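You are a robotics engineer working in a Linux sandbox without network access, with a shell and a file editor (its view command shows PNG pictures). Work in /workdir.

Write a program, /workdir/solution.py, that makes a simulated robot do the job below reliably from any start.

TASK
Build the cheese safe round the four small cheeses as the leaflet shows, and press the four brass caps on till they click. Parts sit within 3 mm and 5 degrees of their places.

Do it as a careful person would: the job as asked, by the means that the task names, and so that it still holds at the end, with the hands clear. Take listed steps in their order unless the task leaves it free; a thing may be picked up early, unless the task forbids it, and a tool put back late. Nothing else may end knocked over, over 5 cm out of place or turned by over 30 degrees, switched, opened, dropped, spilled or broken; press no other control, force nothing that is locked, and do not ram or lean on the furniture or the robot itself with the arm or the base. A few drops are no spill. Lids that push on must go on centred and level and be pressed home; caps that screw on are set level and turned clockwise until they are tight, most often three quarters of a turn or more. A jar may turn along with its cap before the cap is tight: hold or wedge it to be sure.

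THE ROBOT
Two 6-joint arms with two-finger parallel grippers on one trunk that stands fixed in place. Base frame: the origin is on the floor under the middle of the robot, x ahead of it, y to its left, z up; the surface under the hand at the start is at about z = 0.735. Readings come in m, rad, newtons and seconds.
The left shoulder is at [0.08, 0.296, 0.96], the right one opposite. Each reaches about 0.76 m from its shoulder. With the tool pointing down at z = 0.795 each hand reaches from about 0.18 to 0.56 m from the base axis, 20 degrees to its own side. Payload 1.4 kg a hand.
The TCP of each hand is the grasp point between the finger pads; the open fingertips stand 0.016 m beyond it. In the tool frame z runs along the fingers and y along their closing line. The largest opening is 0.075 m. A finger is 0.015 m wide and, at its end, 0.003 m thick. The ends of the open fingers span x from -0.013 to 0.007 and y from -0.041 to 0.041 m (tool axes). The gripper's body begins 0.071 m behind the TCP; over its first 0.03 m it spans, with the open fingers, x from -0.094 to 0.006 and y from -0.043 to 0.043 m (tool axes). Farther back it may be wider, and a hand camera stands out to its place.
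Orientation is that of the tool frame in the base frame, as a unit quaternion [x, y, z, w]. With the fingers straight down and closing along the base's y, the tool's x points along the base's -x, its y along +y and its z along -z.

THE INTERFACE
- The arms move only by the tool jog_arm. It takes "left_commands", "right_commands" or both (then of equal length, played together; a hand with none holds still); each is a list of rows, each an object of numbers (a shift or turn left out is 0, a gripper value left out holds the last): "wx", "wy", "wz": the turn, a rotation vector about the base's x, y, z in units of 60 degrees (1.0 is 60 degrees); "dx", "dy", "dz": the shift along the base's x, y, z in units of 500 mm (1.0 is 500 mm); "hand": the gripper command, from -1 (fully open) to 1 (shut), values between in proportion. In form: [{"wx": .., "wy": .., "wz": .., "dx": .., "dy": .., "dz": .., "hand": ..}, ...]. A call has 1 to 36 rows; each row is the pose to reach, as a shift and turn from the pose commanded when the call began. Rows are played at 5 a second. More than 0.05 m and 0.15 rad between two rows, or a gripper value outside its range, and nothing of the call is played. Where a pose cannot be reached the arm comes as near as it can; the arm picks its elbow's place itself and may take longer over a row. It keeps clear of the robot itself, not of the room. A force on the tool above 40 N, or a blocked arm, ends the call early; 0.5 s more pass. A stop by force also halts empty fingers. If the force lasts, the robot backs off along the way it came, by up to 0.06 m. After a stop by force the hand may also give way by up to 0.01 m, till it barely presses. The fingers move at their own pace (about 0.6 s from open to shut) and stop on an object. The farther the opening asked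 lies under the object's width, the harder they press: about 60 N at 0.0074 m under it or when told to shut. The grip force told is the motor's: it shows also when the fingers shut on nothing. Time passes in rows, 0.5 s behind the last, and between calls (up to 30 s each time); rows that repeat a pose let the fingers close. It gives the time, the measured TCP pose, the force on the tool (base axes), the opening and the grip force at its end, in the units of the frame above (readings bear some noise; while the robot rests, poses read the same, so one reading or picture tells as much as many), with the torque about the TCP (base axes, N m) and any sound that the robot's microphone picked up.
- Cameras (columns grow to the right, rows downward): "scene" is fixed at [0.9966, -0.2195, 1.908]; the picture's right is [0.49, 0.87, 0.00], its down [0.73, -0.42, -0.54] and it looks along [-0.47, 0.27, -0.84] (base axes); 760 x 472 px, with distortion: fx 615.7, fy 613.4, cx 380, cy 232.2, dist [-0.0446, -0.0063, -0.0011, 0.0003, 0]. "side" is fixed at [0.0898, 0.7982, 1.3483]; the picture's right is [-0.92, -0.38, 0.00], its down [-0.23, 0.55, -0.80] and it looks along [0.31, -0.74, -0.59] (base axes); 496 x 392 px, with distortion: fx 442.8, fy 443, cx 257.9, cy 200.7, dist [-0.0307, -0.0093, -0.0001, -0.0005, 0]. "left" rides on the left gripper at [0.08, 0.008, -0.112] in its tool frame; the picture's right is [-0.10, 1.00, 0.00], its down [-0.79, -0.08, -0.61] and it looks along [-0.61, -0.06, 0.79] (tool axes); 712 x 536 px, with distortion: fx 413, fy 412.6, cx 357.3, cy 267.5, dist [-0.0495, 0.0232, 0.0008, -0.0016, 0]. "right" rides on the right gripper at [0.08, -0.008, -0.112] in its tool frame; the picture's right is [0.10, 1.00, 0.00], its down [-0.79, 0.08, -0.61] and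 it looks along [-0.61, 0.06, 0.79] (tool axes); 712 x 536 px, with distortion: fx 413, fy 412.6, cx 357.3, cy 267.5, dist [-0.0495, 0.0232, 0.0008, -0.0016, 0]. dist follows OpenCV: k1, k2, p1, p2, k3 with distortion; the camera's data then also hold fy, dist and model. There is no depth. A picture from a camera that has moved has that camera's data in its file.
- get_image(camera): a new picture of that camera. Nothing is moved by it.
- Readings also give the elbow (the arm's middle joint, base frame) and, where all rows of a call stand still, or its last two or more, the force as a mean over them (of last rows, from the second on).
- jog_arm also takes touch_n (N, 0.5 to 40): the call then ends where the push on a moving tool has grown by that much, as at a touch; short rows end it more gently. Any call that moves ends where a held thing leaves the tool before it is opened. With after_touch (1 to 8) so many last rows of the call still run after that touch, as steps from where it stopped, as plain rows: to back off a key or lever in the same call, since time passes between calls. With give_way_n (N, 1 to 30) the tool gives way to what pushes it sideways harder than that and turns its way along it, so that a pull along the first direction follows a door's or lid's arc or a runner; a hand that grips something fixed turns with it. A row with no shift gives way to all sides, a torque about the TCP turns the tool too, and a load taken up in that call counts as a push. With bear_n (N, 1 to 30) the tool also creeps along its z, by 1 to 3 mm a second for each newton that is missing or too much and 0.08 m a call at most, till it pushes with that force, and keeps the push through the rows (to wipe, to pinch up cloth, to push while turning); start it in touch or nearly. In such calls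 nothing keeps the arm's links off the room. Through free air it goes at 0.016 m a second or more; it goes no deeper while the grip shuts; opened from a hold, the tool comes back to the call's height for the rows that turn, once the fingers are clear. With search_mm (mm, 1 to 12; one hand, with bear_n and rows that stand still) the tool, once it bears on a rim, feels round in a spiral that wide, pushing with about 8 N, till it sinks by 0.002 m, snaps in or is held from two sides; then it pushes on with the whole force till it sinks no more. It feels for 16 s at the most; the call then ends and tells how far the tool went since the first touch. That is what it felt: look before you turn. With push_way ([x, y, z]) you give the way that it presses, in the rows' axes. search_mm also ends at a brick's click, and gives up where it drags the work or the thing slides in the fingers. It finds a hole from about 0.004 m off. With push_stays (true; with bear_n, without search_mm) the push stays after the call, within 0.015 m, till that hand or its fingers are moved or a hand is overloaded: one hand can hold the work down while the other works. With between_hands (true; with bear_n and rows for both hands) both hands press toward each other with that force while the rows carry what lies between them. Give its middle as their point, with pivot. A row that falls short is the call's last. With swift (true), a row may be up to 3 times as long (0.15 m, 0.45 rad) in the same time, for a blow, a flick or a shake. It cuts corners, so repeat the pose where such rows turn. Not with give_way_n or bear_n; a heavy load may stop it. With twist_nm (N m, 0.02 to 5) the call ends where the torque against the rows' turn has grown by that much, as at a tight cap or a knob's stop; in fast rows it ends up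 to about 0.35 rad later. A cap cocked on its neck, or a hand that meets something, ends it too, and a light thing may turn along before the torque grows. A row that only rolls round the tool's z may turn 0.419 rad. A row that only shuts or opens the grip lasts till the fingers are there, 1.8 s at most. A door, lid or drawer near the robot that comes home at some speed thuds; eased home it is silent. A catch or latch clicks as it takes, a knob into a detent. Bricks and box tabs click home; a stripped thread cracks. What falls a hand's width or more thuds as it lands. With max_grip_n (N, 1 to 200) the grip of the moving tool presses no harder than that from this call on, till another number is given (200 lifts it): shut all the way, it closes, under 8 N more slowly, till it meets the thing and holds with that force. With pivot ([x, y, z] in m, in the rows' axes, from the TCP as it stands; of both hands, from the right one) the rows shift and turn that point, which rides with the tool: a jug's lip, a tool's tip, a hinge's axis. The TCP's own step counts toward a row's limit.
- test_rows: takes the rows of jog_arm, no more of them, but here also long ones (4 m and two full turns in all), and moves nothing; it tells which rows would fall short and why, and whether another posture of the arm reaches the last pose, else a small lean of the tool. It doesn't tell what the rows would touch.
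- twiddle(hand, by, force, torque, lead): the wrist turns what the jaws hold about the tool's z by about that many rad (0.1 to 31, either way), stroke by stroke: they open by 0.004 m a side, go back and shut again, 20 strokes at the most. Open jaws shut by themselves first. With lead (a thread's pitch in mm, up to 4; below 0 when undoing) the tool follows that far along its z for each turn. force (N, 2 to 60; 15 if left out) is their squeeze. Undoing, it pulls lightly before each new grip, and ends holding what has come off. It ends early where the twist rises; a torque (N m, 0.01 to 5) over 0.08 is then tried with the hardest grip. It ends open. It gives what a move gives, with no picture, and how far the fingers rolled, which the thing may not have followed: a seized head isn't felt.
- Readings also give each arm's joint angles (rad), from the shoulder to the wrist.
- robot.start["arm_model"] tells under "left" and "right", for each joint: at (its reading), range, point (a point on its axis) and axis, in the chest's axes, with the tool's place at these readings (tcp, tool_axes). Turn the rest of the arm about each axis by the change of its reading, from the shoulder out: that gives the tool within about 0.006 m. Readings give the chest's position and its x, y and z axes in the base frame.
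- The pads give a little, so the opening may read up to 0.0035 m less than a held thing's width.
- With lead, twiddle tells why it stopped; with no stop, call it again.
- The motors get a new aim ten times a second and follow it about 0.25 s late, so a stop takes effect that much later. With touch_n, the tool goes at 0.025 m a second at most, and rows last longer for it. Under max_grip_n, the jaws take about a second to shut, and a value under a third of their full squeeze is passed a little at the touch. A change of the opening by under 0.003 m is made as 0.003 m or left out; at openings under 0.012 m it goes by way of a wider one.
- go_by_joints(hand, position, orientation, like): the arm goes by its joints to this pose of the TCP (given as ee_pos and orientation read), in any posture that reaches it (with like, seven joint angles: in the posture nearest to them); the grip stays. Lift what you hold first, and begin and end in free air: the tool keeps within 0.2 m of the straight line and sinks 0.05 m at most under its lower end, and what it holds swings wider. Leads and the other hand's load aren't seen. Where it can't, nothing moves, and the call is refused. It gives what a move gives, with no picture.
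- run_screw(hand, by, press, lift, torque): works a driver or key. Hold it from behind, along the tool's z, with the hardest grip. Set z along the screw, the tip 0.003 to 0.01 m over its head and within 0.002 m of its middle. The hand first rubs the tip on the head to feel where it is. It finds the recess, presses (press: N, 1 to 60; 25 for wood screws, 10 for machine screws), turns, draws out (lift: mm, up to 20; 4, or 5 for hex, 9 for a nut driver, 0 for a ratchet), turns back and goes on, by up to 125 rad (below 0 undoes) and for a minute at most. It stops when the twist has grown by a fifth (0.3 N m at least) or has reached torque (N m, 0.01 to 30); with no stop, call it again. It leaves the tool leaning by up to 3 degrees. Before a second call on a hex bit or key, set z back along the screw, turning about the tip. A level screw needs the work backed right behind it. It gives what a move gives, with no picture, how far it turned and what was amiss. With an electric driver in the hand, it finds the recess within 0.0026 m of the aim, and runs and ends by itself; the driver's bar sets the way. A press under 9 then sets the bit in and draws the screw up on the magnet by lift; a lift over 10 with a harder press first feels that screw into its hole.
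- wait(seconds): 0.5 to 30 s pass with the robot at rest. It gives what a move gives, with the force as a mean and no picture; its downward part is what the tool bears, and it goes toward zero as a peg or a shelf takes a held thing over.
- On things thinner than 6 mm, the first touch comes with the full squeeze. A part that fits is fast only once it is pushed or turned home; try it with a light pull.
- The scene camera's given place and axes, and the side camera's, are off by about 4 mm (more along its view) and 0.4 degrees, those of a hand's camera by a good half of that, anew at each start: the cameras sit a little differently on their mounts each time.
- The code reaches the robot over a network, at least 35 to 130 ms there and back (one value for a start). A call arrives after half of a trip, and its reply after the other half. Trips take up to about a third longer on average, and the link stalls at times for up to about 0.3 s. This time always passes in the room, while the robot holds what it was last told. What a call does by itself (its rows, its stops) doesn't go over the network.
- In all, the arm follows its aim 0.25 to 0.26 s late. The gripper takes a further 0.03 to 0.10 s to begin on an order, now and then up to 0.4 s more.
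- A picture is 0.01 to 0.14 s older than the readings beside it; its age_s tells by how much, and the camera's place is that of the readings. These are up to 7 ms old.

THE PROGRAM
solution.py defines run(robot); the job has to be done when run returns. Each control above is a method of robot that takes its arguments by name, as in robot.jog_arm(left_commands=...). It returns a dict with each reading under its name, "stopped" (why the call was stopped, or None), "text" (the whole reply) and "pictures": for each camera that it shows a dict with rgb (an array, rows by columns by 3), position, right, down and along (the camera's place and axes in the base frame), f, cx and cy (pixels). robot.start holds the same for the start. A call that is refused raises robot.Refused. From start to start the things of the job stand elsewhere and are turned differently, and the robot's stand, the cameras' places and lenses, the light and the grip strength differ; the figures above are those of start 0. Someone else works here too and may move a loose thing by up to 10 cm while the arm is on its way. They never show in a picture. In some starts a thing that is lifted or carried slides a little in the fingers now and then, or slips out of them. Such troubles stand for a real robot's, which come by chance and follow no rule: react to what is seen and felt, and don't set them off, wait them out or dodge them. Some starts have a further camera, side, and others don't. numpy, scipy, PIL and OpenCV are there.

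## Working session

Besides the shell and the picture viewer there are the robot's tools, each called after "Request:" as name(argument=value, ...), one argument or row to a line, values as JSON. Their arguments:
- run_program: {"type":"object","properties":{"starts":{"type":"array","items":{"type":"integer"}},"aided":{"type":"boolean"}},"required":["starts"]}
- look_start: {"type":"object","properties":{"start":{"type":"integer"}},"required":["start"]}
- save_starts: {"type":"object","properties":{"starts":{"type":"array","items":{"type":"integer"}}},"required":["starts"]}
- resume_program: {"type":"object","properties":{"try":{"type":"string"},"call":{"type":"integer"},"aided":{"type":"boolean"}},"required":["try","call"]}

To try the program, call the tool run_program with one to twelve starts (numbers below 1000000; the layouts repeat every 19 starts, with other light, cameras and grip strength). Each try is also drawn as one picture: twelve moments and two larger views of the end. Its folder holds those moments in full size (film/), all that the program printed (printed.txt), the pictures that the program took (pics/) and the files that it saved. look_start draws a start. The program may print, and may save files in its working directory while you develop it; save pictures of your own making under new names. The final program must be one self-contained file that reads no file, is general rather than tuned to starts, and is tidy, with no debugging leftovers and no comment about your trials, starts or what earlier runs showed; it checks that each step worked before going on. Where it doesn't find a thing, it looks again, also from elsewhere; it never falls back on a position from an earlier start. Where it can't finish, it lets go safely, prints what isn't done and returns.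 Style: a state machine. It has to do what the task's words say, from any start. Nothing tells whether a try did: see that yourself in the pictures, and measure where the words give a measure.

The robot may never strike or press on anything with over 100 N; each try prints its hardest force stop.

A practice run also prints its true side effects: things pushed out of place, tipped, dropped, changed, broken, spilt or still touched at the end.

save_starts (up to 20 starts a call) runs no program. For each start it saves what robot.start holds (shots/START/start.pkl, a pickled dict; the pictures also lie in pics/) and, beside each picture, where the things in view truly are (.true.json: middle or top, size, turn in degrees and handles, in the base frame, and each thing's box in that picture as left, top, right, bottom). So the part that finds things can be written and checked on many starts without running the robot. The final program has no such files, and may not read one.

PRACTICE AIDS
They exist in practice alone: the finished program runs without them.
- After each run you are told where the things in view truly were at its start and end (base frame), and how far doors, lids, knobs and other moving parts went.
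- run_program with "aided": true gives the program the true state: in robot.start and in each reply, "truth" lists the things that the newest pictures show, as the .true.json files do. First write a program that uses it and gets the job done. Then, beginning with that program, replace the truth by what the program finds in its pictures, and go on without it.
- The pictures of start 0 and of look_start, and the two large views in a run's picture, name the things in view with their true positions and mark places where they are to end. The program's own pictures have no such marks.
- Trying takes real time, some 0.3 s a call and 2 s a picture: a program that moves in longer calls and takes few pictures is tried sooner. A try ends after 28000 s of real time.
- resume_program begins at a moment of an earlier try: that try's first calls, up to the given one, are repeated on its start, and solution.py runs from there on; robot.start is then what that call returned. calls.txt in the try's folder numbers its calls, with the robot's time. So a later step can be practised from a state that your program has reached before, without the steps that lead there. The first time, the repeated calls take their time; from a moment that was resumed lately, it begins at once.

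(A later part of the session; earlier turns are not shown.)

```bash
cd /workdir && cat src/80_build.py | sed -n 1,420p
```

```text
# ---------------------------------------------------------------- the job

MOST_STEPS, MOST_MISHAPS, MOST_ROUNDS, MOST_STROKES, MOST_GLANCES = 600, 24, 4, 8, 7
TONGUE, PITCH = np.array([0.0635, 0, 0]), 5 * DEG


class Builder:
    """The state machine: each state is a method that does one step, checks it and returns the next state."""

    def __init__(self, cell):
        self.cell, self.steps, self.yard, self.eyes = cell, [], None, []
        self.move = self.arm = self.thing = self.how = None
        self.resume = self.overview             # the state that goes on after a mishap
        self.mishaps = self.retries = self.fumbles = self.rounds = self.strokes = self.snaps = 0
        self.weary = False                      # it gives up as soon as the hands are empty

    def run(self):
        state = self.begin
        for count in range(MOST_STEPS + 30):
            try:
                state = state()
            except Trouble as trouble:
                print("mishap:", trouble)
                self.mishaps, self.retries, state = self.mishaps + 1, self.retries + 1, self.recover
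            self.weary = count > MOST_STEPS or self.mishaps > MOST_MISHAPS
            if state is None or self.weary and not (self.arm and self.arm.held):
                break
        self.finish()

    # -- finding the parts

    def begin(self):
        """Takes stock in the first pictures."""
        cell = self.cell
        for name in SIDES:
            cell.see_fingers(cell.lenses[name])
        for name in sorted(cell.lenses, key=lambda name: (name in SIDES, name)):
            cell.scan(cell.lenses[name])
        return self.overview

    def overview(self):
        """With both arms out of the way, the fixed cameras look for what is missing; each hand's camera finds its bearings."""
        cell, self.rounds = self.cell, self.rounds + 1
        if self.rounds > MOST_ROUNDS:
            return None
        self.resume, cell.dropped, cell.unseen[:] = self.survey, [], True
        for thing in cell.things:
            thing.glances, thing.views = 0, []
        for arm in cell.arms.values():
            arm.rest()
        for name in cell.lenses:
            if name not in SIDES:
                cell.scan(cell.shoot(name))
        for arm, base in itertools.product(cell.arms.values(), cell.known("base")):
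            cell.glance(base.middle, base, [arm])
        return self.survey

    def survey(self):
        """The hands' cameras look closely at what is only guessed, and all over the table for what is missing."""
        cell, self.resume = self.cell, self.survey
        guessed = [t for t in cell.known() if not t.sure]
        hunted = [t for t in cell.things if t.fallen and not t.known and t.glances < MOST_GLANCES]
        if hunted:
            cell.hunt(hunted[0], [place.seats()[0] for place in self.free(hunted[0]) + free_slots(cell, hunted[0])])
        elif guessed:
            cell.check(guessed[0])
        elif any(not t.known and not t.fallen for t in cell.things) and cell.unseen.any():
            k = np.argmin(np.linalg.norm(PATCHES - cell.last_loss, axis=1) + 9 * ~cell.unseen)
            cell.unseen[k] = False
            cell.glance(PATCHES[k])
        elif self.steps:
            return self.choose
        elif len(cell.known()) < len(cell.things) and self.rounds < 2 or len(cell.known("base", "rack", "roof")) < 3:
            return self.overview
        else:
            base = cell.known("base")[0]
            self.steps, self.yard = places(base), yard(base, *cell.known("roof", "rack"))
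            return self.choose
        return self.survey

    # -- choosing

    def choose(self):
        """Picks the next move of the leaflet's next step."""
        self.resume = self.choose
        for place in self.steps[-1]:
            if place.thing and place.open:
                return self.clinch
        at = self.stage()
        if at is None:
            return None
        self.move = move = self.rescue(at) or self.early_move(at) or self.next_move(at)
        if move is None:
            return self.overview
        self.arm, self.thing, self.how = move.arm, move.thing, move.how
        note(*describe(self))
        return self.reach

    def stage(self):
        """Which of the leaflet's steps is due; None after the last."""
        return next((k for k, step in enumerate(self.steps) if any(place.open for place in step)), None)

    def loose(self, kind):
        return [t for t in self.cell.known(kind) if not t.home]

    def free(self, thing):
        return [place for place in sum(self.steps, []) if place.kind == thing.kind and not place.thing]

    def rescue(self, at):
        """A post or panel that has fallen is taken before those that it may lean on: to a place or to a slot."""
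        for thing in self.loose(self.steps[at][0].kind):
            for goals in (self.free(thing), free_slots(self.cell, thing)) if thing.fallen and lean(thing.T) > 0.1 else ():
                moves = [Move(self.cell, [thing], goal, whim=0.7 * self.retries) for goal in goals]
                if any(np.isfinite(move.cost) for move in moves) and self.retries % 6 < 5:
                    return min(moves, key=lambda move: move.cost)
        return None

    def early_move(self, at):
        """A part that the growing safe would put out of reach is fetched before."""
        for k in range(at, len(self.steps)):
            for thing in self.loose(self.steps[k][0].kind):
                if thing.kind in ("cheese", "cap") and not thing.handy:
                    with self.cell.when_filled(self.steps[:k + 1]):
                        thing.handy = can_take(self.cell, thing)
                    if not thing.handy and can_take(self.cell, thing):
                        move = detour(self.cell, thing, self.steps[:k + 1], self.yard)
                        if np.isfinite(move.cost):
                            return move
        return None

    def next_move(self, at):
        """A part that sits askew in a place is set again first. Else the hardest open place gets the part that suits it best.
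        Where no part can go straight there, one goes by way of another place or of a spot on the table, or is raked nearer."""
        cell, step, kind, whim = self.cell, self.steps[at], self.steps[at][0].kind, 0.7 * self.retries
        free = [place for place in step if not place.thing]
        askew = [Move(cell, [t], place, whim=whim) for place in free for t in self.loose(kind) if place.holds(t)]
        moves = askew or [Move(cell, self.loose(kind), place, whim=whim) for place in free]
        if kind in FALLEN and any(lean(t.T) < 0.1 for t in self.loose(kind)):
            moves = [m if np.isfinite(m.cost) else Move(cell, [p.thing for p in step if p.thing], m.place) for m in moves]
        good = [m for m in moves if np.isfinite(m.cost)]
        if good:
            return max(good, key=lambda m: (m.thing.home, m.cost))
        for thing in (t for t in self.loose(kind) if t.fallen or kind not in FALLEN):
            move = detour(cell, thing, self.steps[:at + 1], self.yard)
            if not np.isfinite(move.cost) and kind == "cap" and self.strokes < MOST_STROKES:
                move = Stroke(cell, thing, whim + 0.2 * self.strokes)
            if np.isfinite(move.cost):
                return move
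        return None

    # -- taking a part

    def approach(self, grip):
        """Brings the hand, opened just enough, above a grip."""
        arm, how = self.arm, self.how
        if how.wide < arm.opening or arm.room(arm.q[None], how.wide)[0] > 0.005:
            arm.grip(how.wide)
        T, height = self.thing.T @ grip, how.lift + 0.015
        arm.travel(arm.above(moved(T, (way_off(T) - UP) * height), height))
        if how.wide > arm.opening + 0.002:
            arm.grip(how.wide)

    def reach(self):
        """From above the part, makes sure that it is still where it was. Every third try trusts the other views."""
        cell, arm, thing, before = self.cell, self.arm, self.thing, self.thing.T
        self.approach(self.move.grip)
        picture = cell.shoot(arm.side)
        if thing.kind == "cap" and thing.T[2, 3] < TABLE + 0.02:
            doubted = cell.in_view(picture, thing) > (0.6 if self.move.place else 0.95)
        else:
            doubted = cell.study(picture, thing).get(thing) is False and not thing.home
        if doubted and self.retries % 3 < 2:
            thing.sure = False
            cell.scan(picture)
            if not thing.known:
                cell.suspect(thing.middle)
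        way, turn = apart(before @ self.move.grip, thing.T @ self.move.grip)
        note("reach", thing.known, thing.sure, round(way / MM, 1), round(turn / DEG, 1))
        easy = np.isfinite(awkwardness(arm, (thing.T @ self.move.grip)[None], self.how.wide, [thing], 0)[0])
        if thing.known and thing.sure and way < 0.008 and turn < 12 * DEG and easy:
            return self.grasp if self.move.place else self.rake
        self.retries += 1
        return self.survey

    def rake(self):
        """Draws a cap over the table under the fingers, and looks where it has got to."""
        cell, arm, T = self.cell, self.arm, self.thing.T @ self.move.grip
        self.strokes, self.resume = self.strokes + 1, self.survey
        arm.line(moved(T, UP * 0.016))
        arm.settle(moved(T, UP * 0.016), np.zeros(3), 2 * MM, 2, 0.7)
        cell.misplace(self.thing)
        arm.line(T, 0.006)
        note("rake", (arm.T - T)[:3, 3] / MM, arm.force)
        arm.line(moved(T, self.move.way), 0.005)
        note("raked", (arm.T - T)[:3, 3] / MM, arm.force)
        arm.withdraw(0.05)
        cell.scan(cell.shoot(arm.side))
        return self.survey

    def close_in(self, grip):
        arm, thing = self.arm, self.thing
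        arm.line(moved(thing.T @ grip, way_off(thing.T @ grip) * 0.007))
        self.cell.look(arm.side, thing)
        miss = arm.settle(thing.T @ grip, np.zeros(3), 1.5 * MM, 3, 0.7)
        arm.grip(0, self.how.force)
        note("grasp miss", miss / MM, "opening", round(arm.opening / MM, 1))
        if not self.holding():
            thing.loosen(thing.play(3))
            raise Trouble("missed the " + thing.kind)

    def clicked(self):
        """Whether a cap has clicked since it was picked up."""
        return self.thing.kind == "cap" and self.cell.snaps > self.snaps

    def holding(self):
        return -0.005 < self.arm.opening - self.how.width < 0.008

    def grasp(self):
        arm, thing, how, move = self.arm, self.thing, self.how, self.move
        self.close_in(move.grip)
        for place in sum(self.steps, []):
            if place.thing is thing:
                place.empty()
        deep = max((place.entry for place in self.free(thing) if place.holds(thing)), default=0)
        thing.fallen, thing.astray, self.snaps, self.fumbles = False, False, self.cell.snaps, 0
        thing.hand_to(arm)
        arm.held, thing.shape = thing, SHAPES.get("shaded " + thing.kind, thing.shape)
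        thing.local = inv(move.hold) @ move.grip @ thing.local
        thing.local[1, 3] -= apply(thing.local, move.hold[:3, 3])[1]
        thing.loosen(thing.play(1.2) + spread(0.3, 0.8))
        self.resume = self.reconsider
        arm.withdraw(max(how.lift, deep + 0.02))
        self.cell.look(arm.side, thing)
        note("in hand", pose_step(thing.local @ move.hold) * U)
        return self.resume

    # -- putting a part

    def reconsider(self):
        """Picks the seat for the load as it lies in the fingers. A load that has none, or has failed often, is put back."""
        cell, thing, move = self.cell, self.thing, self.move
        if isinstance(move.place, Station) and self.fumbles < 2 and move.revise([move.place]):
            return self.set_down
        free, slots = [place for place in self.free(thing) if place in self.steps[self.stage()]], free_slots(cell, thing)
        rests = [np.eye(4), FALLEN["post"].rest] if thing.kind == "post" else [np.eye(4)]
        stations = [Station(free_poses(cell, thing, self.yard, rest)) for rest in rests]
        planned = [move.place] * (isinstance(move.place, Place) and self.fumbles < 3)
        for choice in (planned, free, slots, stations) if self.fumbles % 6 < 4 and not self.weary else (slots, stations, free):
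            if move.revise(choice):
                note("reconsider", type(move.place).__name__, self.seat()[:3, 3], move.turn, move.short)
                return self.set_down if choice is stations else self.carry
        raise Trouble("no place for the " + thing.kind + " is within reach")

    def seat(self):
        return self.move.place.seats()[self.move.turn]

    def tool_at(self, height):
        """Where the tool is when its load is this high above the seat."""
        return moved(self.seat(), UP * height) @ inv(self.thing.local)

    def offset(self):
        return pose_step(inv(self.seat()) @ self.thing.T)

    def height(self, point=(0, 0, 0)):
        """How high a point of the part is above the seat."""
        return apply(inv(self.seat()) @ self.thing.T, point)[2]

    def sight_load(self, *cameras, seen=()):
        """Looks how the part lies to its carrier. Tells for each thing in sight whether any camera has found it."""
        seen = dict(seen)
        for camera in cameras:
            for thing, found in self.cell.look(camera, self.thing, self.move.place.carrier.thing).items():
                seen[thing] = found or seen.get(thing, False)
            note("   offset", self.offset() * U, true_error(self))
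        return seen

    def let_go(self, opening):
        self.thing.hand_to(None)
        self.arm.held, self.arm.claims = None, []
        self.arm.grip(opening, self.how.force)

    def set_down(self):
        """Puts the load on the table, and looks how it has come to lie."""
        cell, arm, thing = self.cell, self.arm, self.thing
        arm.travel(arm.above(self.tool_at(self.move.short), HOVER))
        cell.look(arm.side, thing)
        arm.line(self.tool_at(self.move.short), 0.008)
        arm.settle(self.tool_at(self.move.short), np.zeros(3), 3 * MM, 1, 0.7)
        self.resume = self.survey
        cell.misplace(thing)
        self.let_go(self.how.wide)
        arm.withdraw(0.05)
        cell.scan(cell.shoot(arm.side))
        return self.survey

    def carry(self):
        """Brings the load above its place, and the other hand to where its camera sees both: anew, while doubt is left."""
        cell, arm, thing, move, place = self.cell, self.arm, self.thing, self.move, self.move.place
        arm.travel(arm.above(self.tool_at(place.entry), max(HOVER, place.near)))
        thing.loosen(thing.play(0.5))
        self.sight_load(arm.side)
        arm.steer(arm.above(self.tool_at(place.entry), place.near))
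        arm.claims = [arm.joints_for(self.tool_at(h))[0] for h in (place.entry, place.entry / 2, 0)]
        spot, carrier, seen = self.seat()[:3, 3] + UP * (place.entry + 0.01), place.carrier.thing, {}
        for view in range(3):
            self.eyes = [arm.other.side] * cell.watch(arm.other, thing, carrier, spot, view + self.retries > 0) + [arm.side]
            seen = self.sight_load(*self.eyes, seen=seen)
            note("doubt", np.sqrt(np.linalg.eigvalsh(cell.belief.doubt(carrier, thing)[:2, :2]).max()) / MM)
            if np.linalg.eigvalsh(cell.belief.doubt(carrier, thing)[:2, :2]).max() < (0.45 * MM) ** 2:
                break
        if not any(found for t, found in seen.items() if t.home or t.kind == "base") and cell.follow(cell.known("base")[0]):
            raise Trouble("the safe has been shifted")
        if not seen.get(thing, self.retries > 0 and self.holding()):
            raise Trouble("lost sight of the " + thing.kind)
        turn = move.turn
        if not move.revise([place]):
            raise Trouble("the " + thing.kind + " lies badly in the fingers")
        if move.turn != turn:
            return self.carry
        if thing.kind == "panel" and not isinstance(place, Slot):
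            return self.slot_in
        return self.tuck if thing.kind in ("rack", "post") else self.lower

    def push(self, T, point, force):
        return self.arm.pushing(self.arm.joints_for(T)[0], apply(T, point), force)

    def tuck(self):
        """A square foot into a square hole: tilted, one corner dips in, slides into the hole's corner, and the rest follows."""
        arm, thing, seat = self.arm, self.thing, self.seat()
        half, tilt, dip = {"post": (6, 10 * DEG, -0.001), "rack": (55.5, 7 * DEG, -0.007)}[thing.kind]

        def at(corner, height, back, tilt):
            low, way = np.r_[corner * half * MM, 0], unit(np.r_[corner, 0])
            T = pose(rot(np.cross(UP, way) * tilt), low - way * back + UP * (self.move.place.entry + height))
            return seat @ T @ pose(None, -low) @ inv(thing.local)

        costs = awkwardness(arm, np.array([at(c, 0, 0, tilt) for c in CORNERS]), self.how.width, [thing], -1)
        corner = CORNERS[np.argmin(costs + self.cell.rng.uniform(0, 0.3 + self.retries, 4))]
        tip, way = apply(thing.local, np.r_[corner * half * MM, 0]), seat[:3, :3] @ unit(np.r_[corner, 0])
        arm.line(at(corner, 0.006, 0.0045, tilt))
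        arm.settle(at(corner, 0.006, 0.0045, tilt), tip, 1.2 * MM, 3, 0.7)
        arm.steer(self.push(at(corner, dip, 0.0045, tilt), tip, -3 * UP), step=0.004)
        arm.jiggle(self.push(at(corner, dip, 0, tilt), tip, 3 * way - 3.5 * UP), 0.5)
        note("slide", self.offset() * U, arm.force)
        arm.steer(self.push(at(corner, min(dip, -0.003), 0, 0), tip, 1.5 * way - 5 * UP), step=0.006)
        note("right", self.offset() * U, arm.force)
        return self.press_home

    def dip(self, aim, point, within, depth):
        """Lines a point of the load up just above where it lies at the pose aim (given from the seat), and lets it sink."""
        arm, thing = self.arm, self.thing
        for _ in range(5):
            tip = apply(thing.local, point)
            start = arm.nodded(arm.joints_for(self.seat() @ aim @ inv(thing.local))[0], tip, -0.005)
            arm.settle(arm.frames(start)[-1], tip, 0.6 * within, 4, 0.7)
            self.sight_load(*self.eyes)
            tip, height = apply(thing.local, point), self.height(point) - apply(aim, point)[2]
            miss = apply(inv(self.seat()) @ arm.frames(arm.nodded(arm.q, tip, height))[-1], tip) - apply(aim, point)
            note("miss", miss / MM, round(height / MM, 1))
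            if height > 0.017:
                raise Trouble("the " + thing.kind + " is caught on something")
            if np.linalg.norm(miss[:2]) < within:
                break
        arm.steer(arm.nodded(arm.joints_for_reported(arm.aim), tip, height + depth), step=0.003)
        note("nod", (apply(inv(self.seat()) @ thing.T, point) - apply(aim, point)) / MM, arm.force)

    def lower(self):
        within = {"cheese": 1.8, "roof": 1.5}.get(self.thing.kind, 1.3) * MM
        self.dip(shift(0, 0, self.move.place.entry), np.zeros(3), within, 0.007)
        return self.press_home

    def slot_in(self):
        """A panel goes in tilted: first one tongue, then the other, each a little clear of its groove's floor."""
        arm, thing, entry = self.arm, self.thing, self.move.place.entry

        def aim(low, end):
            return pose(ry(low * PITCH), end * (TONGUE - (0.0017, 0, 0)) + UP * entry) @ pose(None, -end * TONGUE)

        tools = np.array([self.seat() @ aim(low, low) @ inv(thing.local) for low in (1, -1)])
        costs = awkwardness(arm, tools, self.how.width, [thing], -1)
        low = (1, -1)[np.argmin(costs + self.cell.rng.uniform(0, 0.3 + self.retries, 2))]
        arm.steer(arm.above(self.tool_at(entry), 0.014), step=0.008)
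        for end in (low, -low):
            self.dip(aim(low, end), end * TONGUE, 1.1 * MM, 0.009)
            if self.height(end * TONGUE) > entry - 0.004:
                deeper = moved(self.seat() @ aim(low, end), -0.006 * UP) @ inv(thing.local)
                arm.jiggle(self.push(deeper, apply(thing.local, end * TONGUE), -UP), 0.7)
                note("jiggle", self.height(end * TONGUE) / MM, arm.force)
            if self.height(end * TONGUE) > entry - 0.003:
                raise Trouble("the panel rests on a post")
        arm.jiggle(arm.joints_for(self.tool_at(entry - 0.02))[0], 0.4)
        note("level", self.offset() * U, arm.force)
        arm.line(self.tool_at(self.move.short + 0.004), 0.008)
        return self.press_home

    def press_home(self):
        arm, thing, short = self.arm, self.thing, self.move.short
        force = {"cheese": 1.5, "cap": 2, "panel": 4}.get(thing.kind, 7) * (short == 0)
        arm.jiggle(self.push(self.tool_at(short), thing.local[:3, 3], -force * UP), 0.6)
        note("press", self.offset() * U, arm.force)
        arm.steer(arm.joints_for(self.tool_at(max(short, self.height())))[0], step=0.008)
        thing.loosen(thing.play(1))
        self.sight_load(*self.eyes)
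        if self.height() > self.move.place.slack or np.linalg.norm(self.offset()[:2]) > 0.007:
            raise Trouble("the " + thing.kind + " did not go down")
        return self.release

    def release(self):
        self.resume = self.inspect
        self.let_go(self.how.ajar)
        self.arm.withdraw(0.04)
        return self.inspect

    def inspect(self):
        """Looks, from new sides if need be, whether the part sits in its place."""
        cell, thing, place, carrier = self.cell, self.thing, self.move.place, self.move.place.carrier.thing
        high = (self.move.short + place.proud) / 2
        thing.reset(inv(carrier.T) @ moved(self.seat(), UP * high), spread(np.array([1.5, 1.5, 1.5 + high / MM]), 2), carrier)
```

```bash
cd /workdir && sed -n 420,522p src/80_build.py; cat src/45_seek.py
```

```text
        thing.reset(inv(carrier.T) @ moved(self.seat(), UP * high), spread(np.array([1.5, 1.5, 1.5 + high / MM]), 2), carrier)
        seen = self.sight_load(*self.eyes).get(thing)
        for arm in (self.arm, self.arm.other):
            if not (seen and place.suits(self.offset())) and cell.watch(arm, thing, carrier, thing.middle, True):
                seen = self.sight_load(arm.side).get(thing) or seen
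        if not seen and not self.clicked():
            cell.misplace(thing)
            return self.survey
        if place.suits(self.offset()) or self.clicked():
            place.fill(thing, self.seat())
            self.retries, self.rounds, cell.dropped = 0 if thing.home else self.retries, 1, []
            return self.choose
        self.resume = self.choose
        raise Trouble("the " + thing.kind + " sits askew")

    def clinch(self):
        """Takes a cap anew from above, and presses harder and harder until it clicks. If that fails twice, it is set anew."""
        cell, place = self.cell, next(place for place in self.steps[-1] if place.thing and place.open)
        self.thing, self.how = thing, how = place.thing, HANDLING["cap"]
        if not self.clicked():
            place.presses += 1
            upright = 4 * lean(how.grips @ pose(DOWN)) ** 2 + cell.rng.uniform(0, min(1, place.presses - 1), len(how.grips))
            costs = {arm: cost_to_take(arm, thing, how, thing.T) + upright for arm in cell.arms.values()}
            self.arm = arm = min(costs, key=lambda arm: costs[arm].min())
            grip = how.grips[costs[arm].argmin()]
            note("clinch", arm.side, costs[arm].min(), lean(grip @ pose(DOWN)) / DEG)
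            self.approach(grip)
            cell.look(arm.side, thing)
            self.close_in(grip)
            q = arm.q
            for force in (10, 16, 22, 27, 32, 36):
                if not self.clicked():
                    arm.steer(arm.pushing(q, thing.T[:3, 3], -force * UP), step=0.012)
                    note("clinch", force, (arm.T - arm.frames(q)[-1])[:3, 3] / MM, arm.force)
            arm.steer(q, step=0.015)
            arm.grip(how.ajar)
            arm.withdraw(0.04)
        if not self.clicked():
            if place.presses == 2:
                place.empty()
                thing.loosen(thing.play(3))
            raise Trouble("the cap did not click")
        place.done, self.retries = True, 0
        return self.choose

    # -- mishaps and the end

    def recover(self):
        """The hand backs off. A load that it still holds is tried again; one that is gone is sought."""
        arm, thing = self.arm, self.thing
        for each in self.cell.arms.values():
            each.claims = []
            if not each.aim_known:
                each.set_aim()
        if arm is None:
            return self.resume
        with contextlib.suppress(Trouble):
            if self.retries > 1 or arm.room(arm.q[None])[0] < min(0.01, arm.room(arm.q[None], ignore=[arm.other])[0]):
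                arm.other.rest(False)
        over = arm.held and np.linalg.norm(self.offset()[:2]) < 0.03
        if arm.held and not self.holding():
            thing.hand_to(None)
            arm.held, self.resume = None, self.inspect if over and isinstance(self.move.place, Place) else self.survey
            if self.resume == self.survey:
                self.cell.misplace(thing)
        if over and arm.held and self.clicked():
            return self.release
        if arm.held:
            self.fumbles += 1
            thing.loosen(thing.play(2))
        elif arm.opening < self.how.ajar - 0.003:
            arm.grip(self.how.ajar)
        if over and arm.held and self.height() < self.move.place.entry + HOVER:
            arm.withdraw(self.move.place.entry + HOVER + 0.005 - self.height())
        elif not arm.held and arm.room(arm.q[None], ignore=[arm.other])[0] < 0.01:
            arm.withdraw(0.03)
        return self.resume

    def unload(self):
        """Lowers a load for which no place was found as far as there is room below it, and lets go."""
        arm = self.arm
        with contextlib.suppress(Trouble):
            q, spare = arm.joints_for(moved(arm.T, -UP * np.arange(0, 0.4, 0.004)[:, None]))
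            free = np.cumprod((arm.room(q) > -0.002) & (spare > 0))
            arm.steer(*q[:max(1, free.sum())], step=0.008)
        self.let_go(self.how.ajar)
        arm.withdraw(0.04)

    def finish(self):
        """Empties the hands, takes them away, and tells what is not done."""
        with contextlib.suppress(Trouble):
            if self.arm and self.arm.held:
                self.unload()
        for arm in self.cell.arms.values():
            with contextlib.suppress(Trouble):
                arm.rest()
        left = collections.Counter(place.kind for place in sum(self.steps or places(None), []) if not place.done)
        undone = ", ".join(f"{count} x {kind}" for kind, count in left.items())
        print("Not done: " + undone if undone else "The cheese safe is built.")


def run(robot):
    Builder(Cell(robot)).run()


# ---------------------------------------------------------------- seeking a thing anywhere on the table

PALE, MINT, GOLD, WALNUT, STRIPED, OAK = range(6)
TABLE_TOP = np.array([(0.205, -0.56), (0.88, 0.56)])
LYING = {"cap": pose(ry(np.pi / 2), (-0.011, 0, 0.009)), "cheese": pose(ry(np.pi / 2), (-0.013, 0, 0.0205))}


def spots(xs, ys, zs):
    return np.array(list(itertools.product(*map(np.atleast_1d, (xs, ys, zs)))), float)


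def fence(half_x, half_y, z):
    """Spots round a rectangle."""
    share = np.array([-0.7, 0, 0.7])
    return np.vstack([spots((-half_x, half_x), share * half_y, z), spots(share * half_x, (-half_y, half_y), z)])


def hoop(radius, z):
    return circle(radius, z, ANY, count=8)[:, AT] / MM


def hollowness(picture, T):
    """For a cap at T in the camera's axes: 1 if its hole faces the camera and is dark, -1 if it should be and isn't."""
    rings = [picture.project(apply(T, hoop(radius, 0) * MM))[None] for radius in (2, 6.8)]
    hole, wall = (np.percentile(pick(picture.rgb, uv)[..., 0], 25) for uv in rings)
    facing = np.clip(unit(T[:3, 3]) @ T[:3, 2] / 0.3 - 0.7, 0, 1)
    return facing * np.clip((0.75 - hole / (wall + 1)) / 0.2, -1, 1)


def clutter(picture, eye, spot):
    """Nought if the table round a spot is plain; more if its colours change, as in a pattern on the floor."""
    rings = np.array([circle(r, 0, ANY, count=24)[:, AT] for r in (18, 23, 28, 34)]) + (*spot[:2], TABLE)
    colours = np.stack([pick(picture.cues(0)[cue], picture.project(apply(inv(eye), rings))) for cue in (GREEN, BRASS)])
    return 8 * max(0.0, np.percentile(np.linalg.norm(colours - np.roll(colours, 1, -1), axis=0), 40) - 0.08)


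def unexplained(picture, eye, bodies):
    """A map of the pixels that none of some bodies covers; each is a pose and its solids."""
    mask = np.pad(np.zeros(picture.size[::-1] - 2, np.uint8), 1, constant_values=1)
    for T, solids in bodies:
        for solid in solids:
            P = apply(inv(eye) @ T, solid.corners)
            if P[:, 2].min() > 0.02 and np.abs(picture.project(P)).max() < 1e4:
                cv2.fillConvexPoly(mask, cv2.convexHull(picture.project(P).astype(np.int32)), 1)
    return 1 - cv2.dilate(mask, np.ones((3, 3))).astype(np.float32)


class Clue:
    """One way for a thing to lie on the table, and the colours that it shows then.
    Marks are (spots in mm, tint, weight): with a negative weight the tint should end before those spots."""

    def __init__(self, shape, step, yaws, marks, rest=np.eye(4), loose=(0.7, 0.2), least=0.3, worth=0.0, rare=False):
        self.shape, self.step, self.rest, self.loose = shape, step * MM, rest, loose
        self.rare = rare                            # a thing lies this way only after a fall
        self.least, self.worth = least, worth       # the score that a seed needs, and the merit that a find needs
        self.yaws = np.array(yaws) * DEG
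        self.marks = [(P * MM, tint, weight) for P, tint, weight in marks]

    def doubt(self, T, sideways, yaw):
        """The covariance of a pose that lies this way, give or take mm and degrees on the table."""
        A = adjoint(inv(T) @ pose(None, apply(T, self.shape.middle)))
        return A @ spread(np.array([sideways, sideways, self.loose[0]]), np.array([self.loose[1], self.loose[1], yaw])) @ A.T

    def seeds(self, picture, eye, free):
        """The likeliest poses, each with its score."""
        xs, ys = (np.arange(a, b, self.step) for a, b in TABLE_TOP.T)
        grid = spots(xs, ys, TABLE)
        seen = apply(inv(eye), grid).astype(np.float32)
        shown = picture.shows(seen, -30)
        if not shown.any():
            return []
        grid, seen = grid[shown], seen[shown]
        scores = np.zeros((len(self.yaws), len(grid)))
        for P, tint, weight in self.marks:
            image = np.where(free > 0, picture.tints[tint], np.float32(0.3))
            for score, yaw in zip(scores, self.yaws):
                uv = picture.project((P @ rz(yaw).T @ eye[:3, :3]).astype(np.float32)[:, None] + seen)
                parts = np.array_split(uv, 1 + len(grid) // 30000, 1)
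                score += weight * np.hstack([pick(image, part) for part in parts]).mean(0)
        best, found = scores.max(0), []
        while len(found) < 24 and best.max() > self.least:
            k = best.argmax()
            found.append((best[k], pose(rz(self.yaws[scores[:, k].argmax()]), grid[k]) @ self.rest))
            best[np.linalg.norm(grid - grid[k], axis=1) < max(3.5 * self.step, 0.015)] = 0
        return found


class Fallen(Clue):
    """A post or a panel that has fallen, and may lie or lean in any way. It is sought as a few rods, in several views at once.
    A rod is its two ends, the way that it faces, its width, the cue in which it stands out (below zero, sinks in) and a weight.
    A view is a picture, the camera's pose and the pixels that nothing else accounts for."""

    def __init__(self, shape, rest, turns, tint, rods):
        super().__init__(shape, 4, (), (), rest, (3, 3))
        self.turns = turns          # about its middle: what the rods don't tell apart
        self.rods = [(np.linspace(a, b, 6) * MM, np.array(facing), width * MM, *rest) for a, b, facing, width, *rest in rods]
        self.tint, self.anchors = tint, np.vstack([rod[0] for rod in self.rods])
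        self.waist, self.corners = pose(None, shape.middle), box(*np.c_[shape.low, shape.high] / MM).corners

    def turned(self, T, R, way=(0, 0, 0)):
        return T @ self.waist @ pose(R, way) @ inv(self.waist)

    def laid(self, view, spot, count, rng):
        """Random poses low over the table near a spot, each with a point of a rod on a pixel of its tint."""
        picture, eye, free = view
        uv = np.argwhere(free * picture.tints[self.tint] > 0.5)[:, ::-1]
        if not len(uv):
            return np.zeros((0, 4, 4))
        rays = (picture.rays(uv) @ eye[:3, :3].T)[rng.integers(len(uv), size=count)]
        R = Rotation.from_quat(rng.normal(size=(count, 4)))
        anchors = R.apply(self.anchors[rng.integers(len(self.anchors), size=count)])
        heights = TABLE + rng.exponential(0.02, count) + anchors[:, 2] - (R.as_matrix()[:, 2] @ self.corners.T).min(1)
        P = eye[:3, 3] + rays * ((heights - eye[2, 3]) / np.minimum(rays[:, 2], -0.01))[:, None]
        return pose(R.as_matrix(), P - anchors)[np.linalg.norm((P - spot)[:, :2], axis=1) < 0.25]

    def score(self, view, T, blur):
        picture, eye, free = view
        score, tint, T = np.zeros(len(T)), picture.tints[self.tint], (inv(eye) @ T).astype(np.float32)
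        for P, facing, width, cue, weight in self.rods:
            P = apply(T, P.astype(np.float32))
            side = np.cross(unit(P[:, -1] - P[:, 0]), unit(P[:, 2]))
            frontal = np.clip(-3 * (T[:, :3, :3] @ facing * unit(P[:, 2])).sum(1) - 0.6, 0, 1) if facing.any() else 1
            worth, image = np.linalg.norm(side, axis=1) * frontal, picture.cues(blur)[abs(cue)]
            left, middle, right = (picture.project(P + k * width * unit(side)[:, None]) for k in (-1, 0, 1))
            a, b = (np.clip(np.sign(cue) * (pick(image, middle) - pick(image, uv)), -1, 1) for uv in (left, right))
            own = pick(tint, middle) if cue > 0 else pick(tint, left) * pick(tint, right)
            score += weight * worth * ((own * (np.minimum(a, b) + 0.25 * (a + b) + 0.1) - 0.25) * pick(free, middle)).mean(1)
        return score

    def guesses(self, views, spot, obstacles, rng):
        """Breeds the best of many random poses. Gives a few that differ."""
        T = np.vstack([self.laid(view, spot, 300000 // len(views), rng) for view in views])
        for size in (3, 3, 2, 2, 1.5, 1, 1, 0.6, 0.4, 0) if len(T) else ():
            parts = np.array_split(T, 1 + len(T) // 9000)
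            score = np.hstack([sum(self.score(view, part, 2 if size > 1 else 0) for view in views) for part in parts])
            T, score = T[np.argsort(-score)[:2000]], -np.sort(-score)[:2000]
            balls = placed(T, self.shape.balls[::4])
            score += 20 * np.minimum(np.minimum(clearance(balls, obstacles, 0), balls[..., 2].min(1) - TABLE) + 0.005, 0)
            middles, best = (T @ self.waist)[:, :3, 3], []
            while len(best) < 40 * size + 3 and score.max() > -np.inf:
                best.append(score.argmax())
                parallel = T[:, :3, 2] @ T[best[-1], :3, 2] > 0.98
                score[parallel & (np.linalg.norm(middles - middles[best[-1]], axis=1) < 0.008)] = -np.inf
            T = np.repeat(T[best], 80 if size else 1, 0)
            d = rng.normal(size=(len(T), 6)) * size * rng.uniform(0, 2, (len(T), 6)) * (np.arange(len(T)) % 80 > 0)[:, None]
            T = self.turned(T, Rotation.from_rotvec(d[:, 3:] * 2 * DEG).as_matrix(), d[:, :3] * 1.5 * MM)
        return T


def all_clues():
    card = np.vstack([spots(149 * t, (-180, -60, 60, 180), 5 + 257 * t) for t in (0.1, 0.5, 0.9)])
    beside_card = np.vstack([spots(149 * t, (-240, 240), 5 + 257 * t) for t in (0.1, 0.5, 0.9)])
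    pins, rails, square = (-78, -26, 26, 78), (-75, -25, 25, 75), range(0, 90, 10)
    return {
        "leaflet": [Clue(SHAPES["leaflet"], 14, range(-36, 37, 6), [
            (card, PALE, 0.6), (spots((15, 170), (-190, 0, 190), 3), PALE, 0.4), (beside_card, PALE, -0.3),
            (fence(118, 235, 0) + (95, 0, 0), PALE, -0.5)], least=0.25, worth=1.0)],
        "base": [Clue(SHAPES["base"], 9, square, [
            (fence(76, 76, 28), PALE, 0.6), (spots((-40, 0, 40), (-40, 0, 40), 21), PALE, 0.4),
            (fence(112, 112, 14), PALE, -0.8)])],
        "roof": [Clue(SHAPES["roof"], 9, square, [
            (fence(74, 74, PLATE), MINT, 0.6), (fence(38, 38, 23), MINT, 0.4), (fence(102, 102, 5), MINT, -0.8)])],
        "holder": [Clue(row_shape("holder"), 6, range(-30, 31, 6), [
            (spots(rails, (-52, -20, 20, 52), 109), MINT, 0.6), (spots(rails, (-53, 53), (50, 85)), MINT, 0.4),
            (spots(rails, (-75, 75), 112), MINT, -0.35), (spots((-97, 97), (-40, 0, 40), 112), MINT, -0.35)], least=0.2)],
        "stand": [Clue(row_shape("stand"), 6, range(48, 133, 7), [
            (spots(pins, 0, (136, 142, 148)), GOLD, 0.5), (spots(pins, 0, (50, 80, 110)), GOLD, 0.2),
            (fence(99, 21, 14), WALNUT, 0.5), (spots((-104, -52, 0, 52, 104), 0, 146), GOLD, -0.3),
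            (fence(122, 44, 4), WALNUT, -0.4)], least=0.15)],
        "rack": [Clue(SHAPES["rack"], 7, square, [
            (spots((-42, -20, 20, 42), (-42, -20, 20, 42), 9), STRIPED, 1), (fence(72, 72, 5), STRIPED, -1)], least=0.2)],
        "cheese": [Clue(SHAPES["cheese"], 5, [0], [(hoop(11, 24), PALE, 1), (hoop(36, 17), PALE, -0.8)],
                        shift(0, 0, 0.005), (4, 10), 0.45),
                   Clue(SHAPES["cheese"], 5, [0], [(hoop(9, 24), PALE, 1), (hoop(36, 20), PALE, -0.8)],
                        LYING["cheese"], (2, 4), 0.45, rare=True)],
        "cap": [Clue(SHAPES["bare cap"], 3, [0], [(hoop(5.5, 9), GOLD, 1), (hoop(22, 9), GOLD, -1)], rest, (1, 2), 0.45, 0.75)
                for rest in (LYING["cap"], np.eye(4))]}


CLUES = all_clues()
FALLEN = {"post": Fallen(SHAPES["whole post"], pose(ry(np.pi / 2), (0, 0, 0.011)),
                         [rz(roll * DEG) @ rx(flip) for roll in (-15, 0, 15) for flip in (0, np.pi)], OAK,
                         [((0, 0, 129), (0, 0, 144), (0, 0, 0), 8, BRASS, 0.3)]
                         + [(9 * out + 22 * UP, 9 * out + 118 * UP, out, 6.5, -LIGHT, 1) for out in about_z(4)[:, :3, 0]]),
          "panel": Fallen(SHAPES["panel"], np.eye(4), [np.eye(3)], MINT,
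                          [((54 * s, 0, 19), (54 * s, 0, 90), (0, 0, 0), 13, GREEN, 0.3) for s in (1, -1)]
                          + [((-38, 0, z), (38, 0, z), (0, 0, 0), 13, GREEN, 0.3) for z in (6.5, 102.5)])}
```

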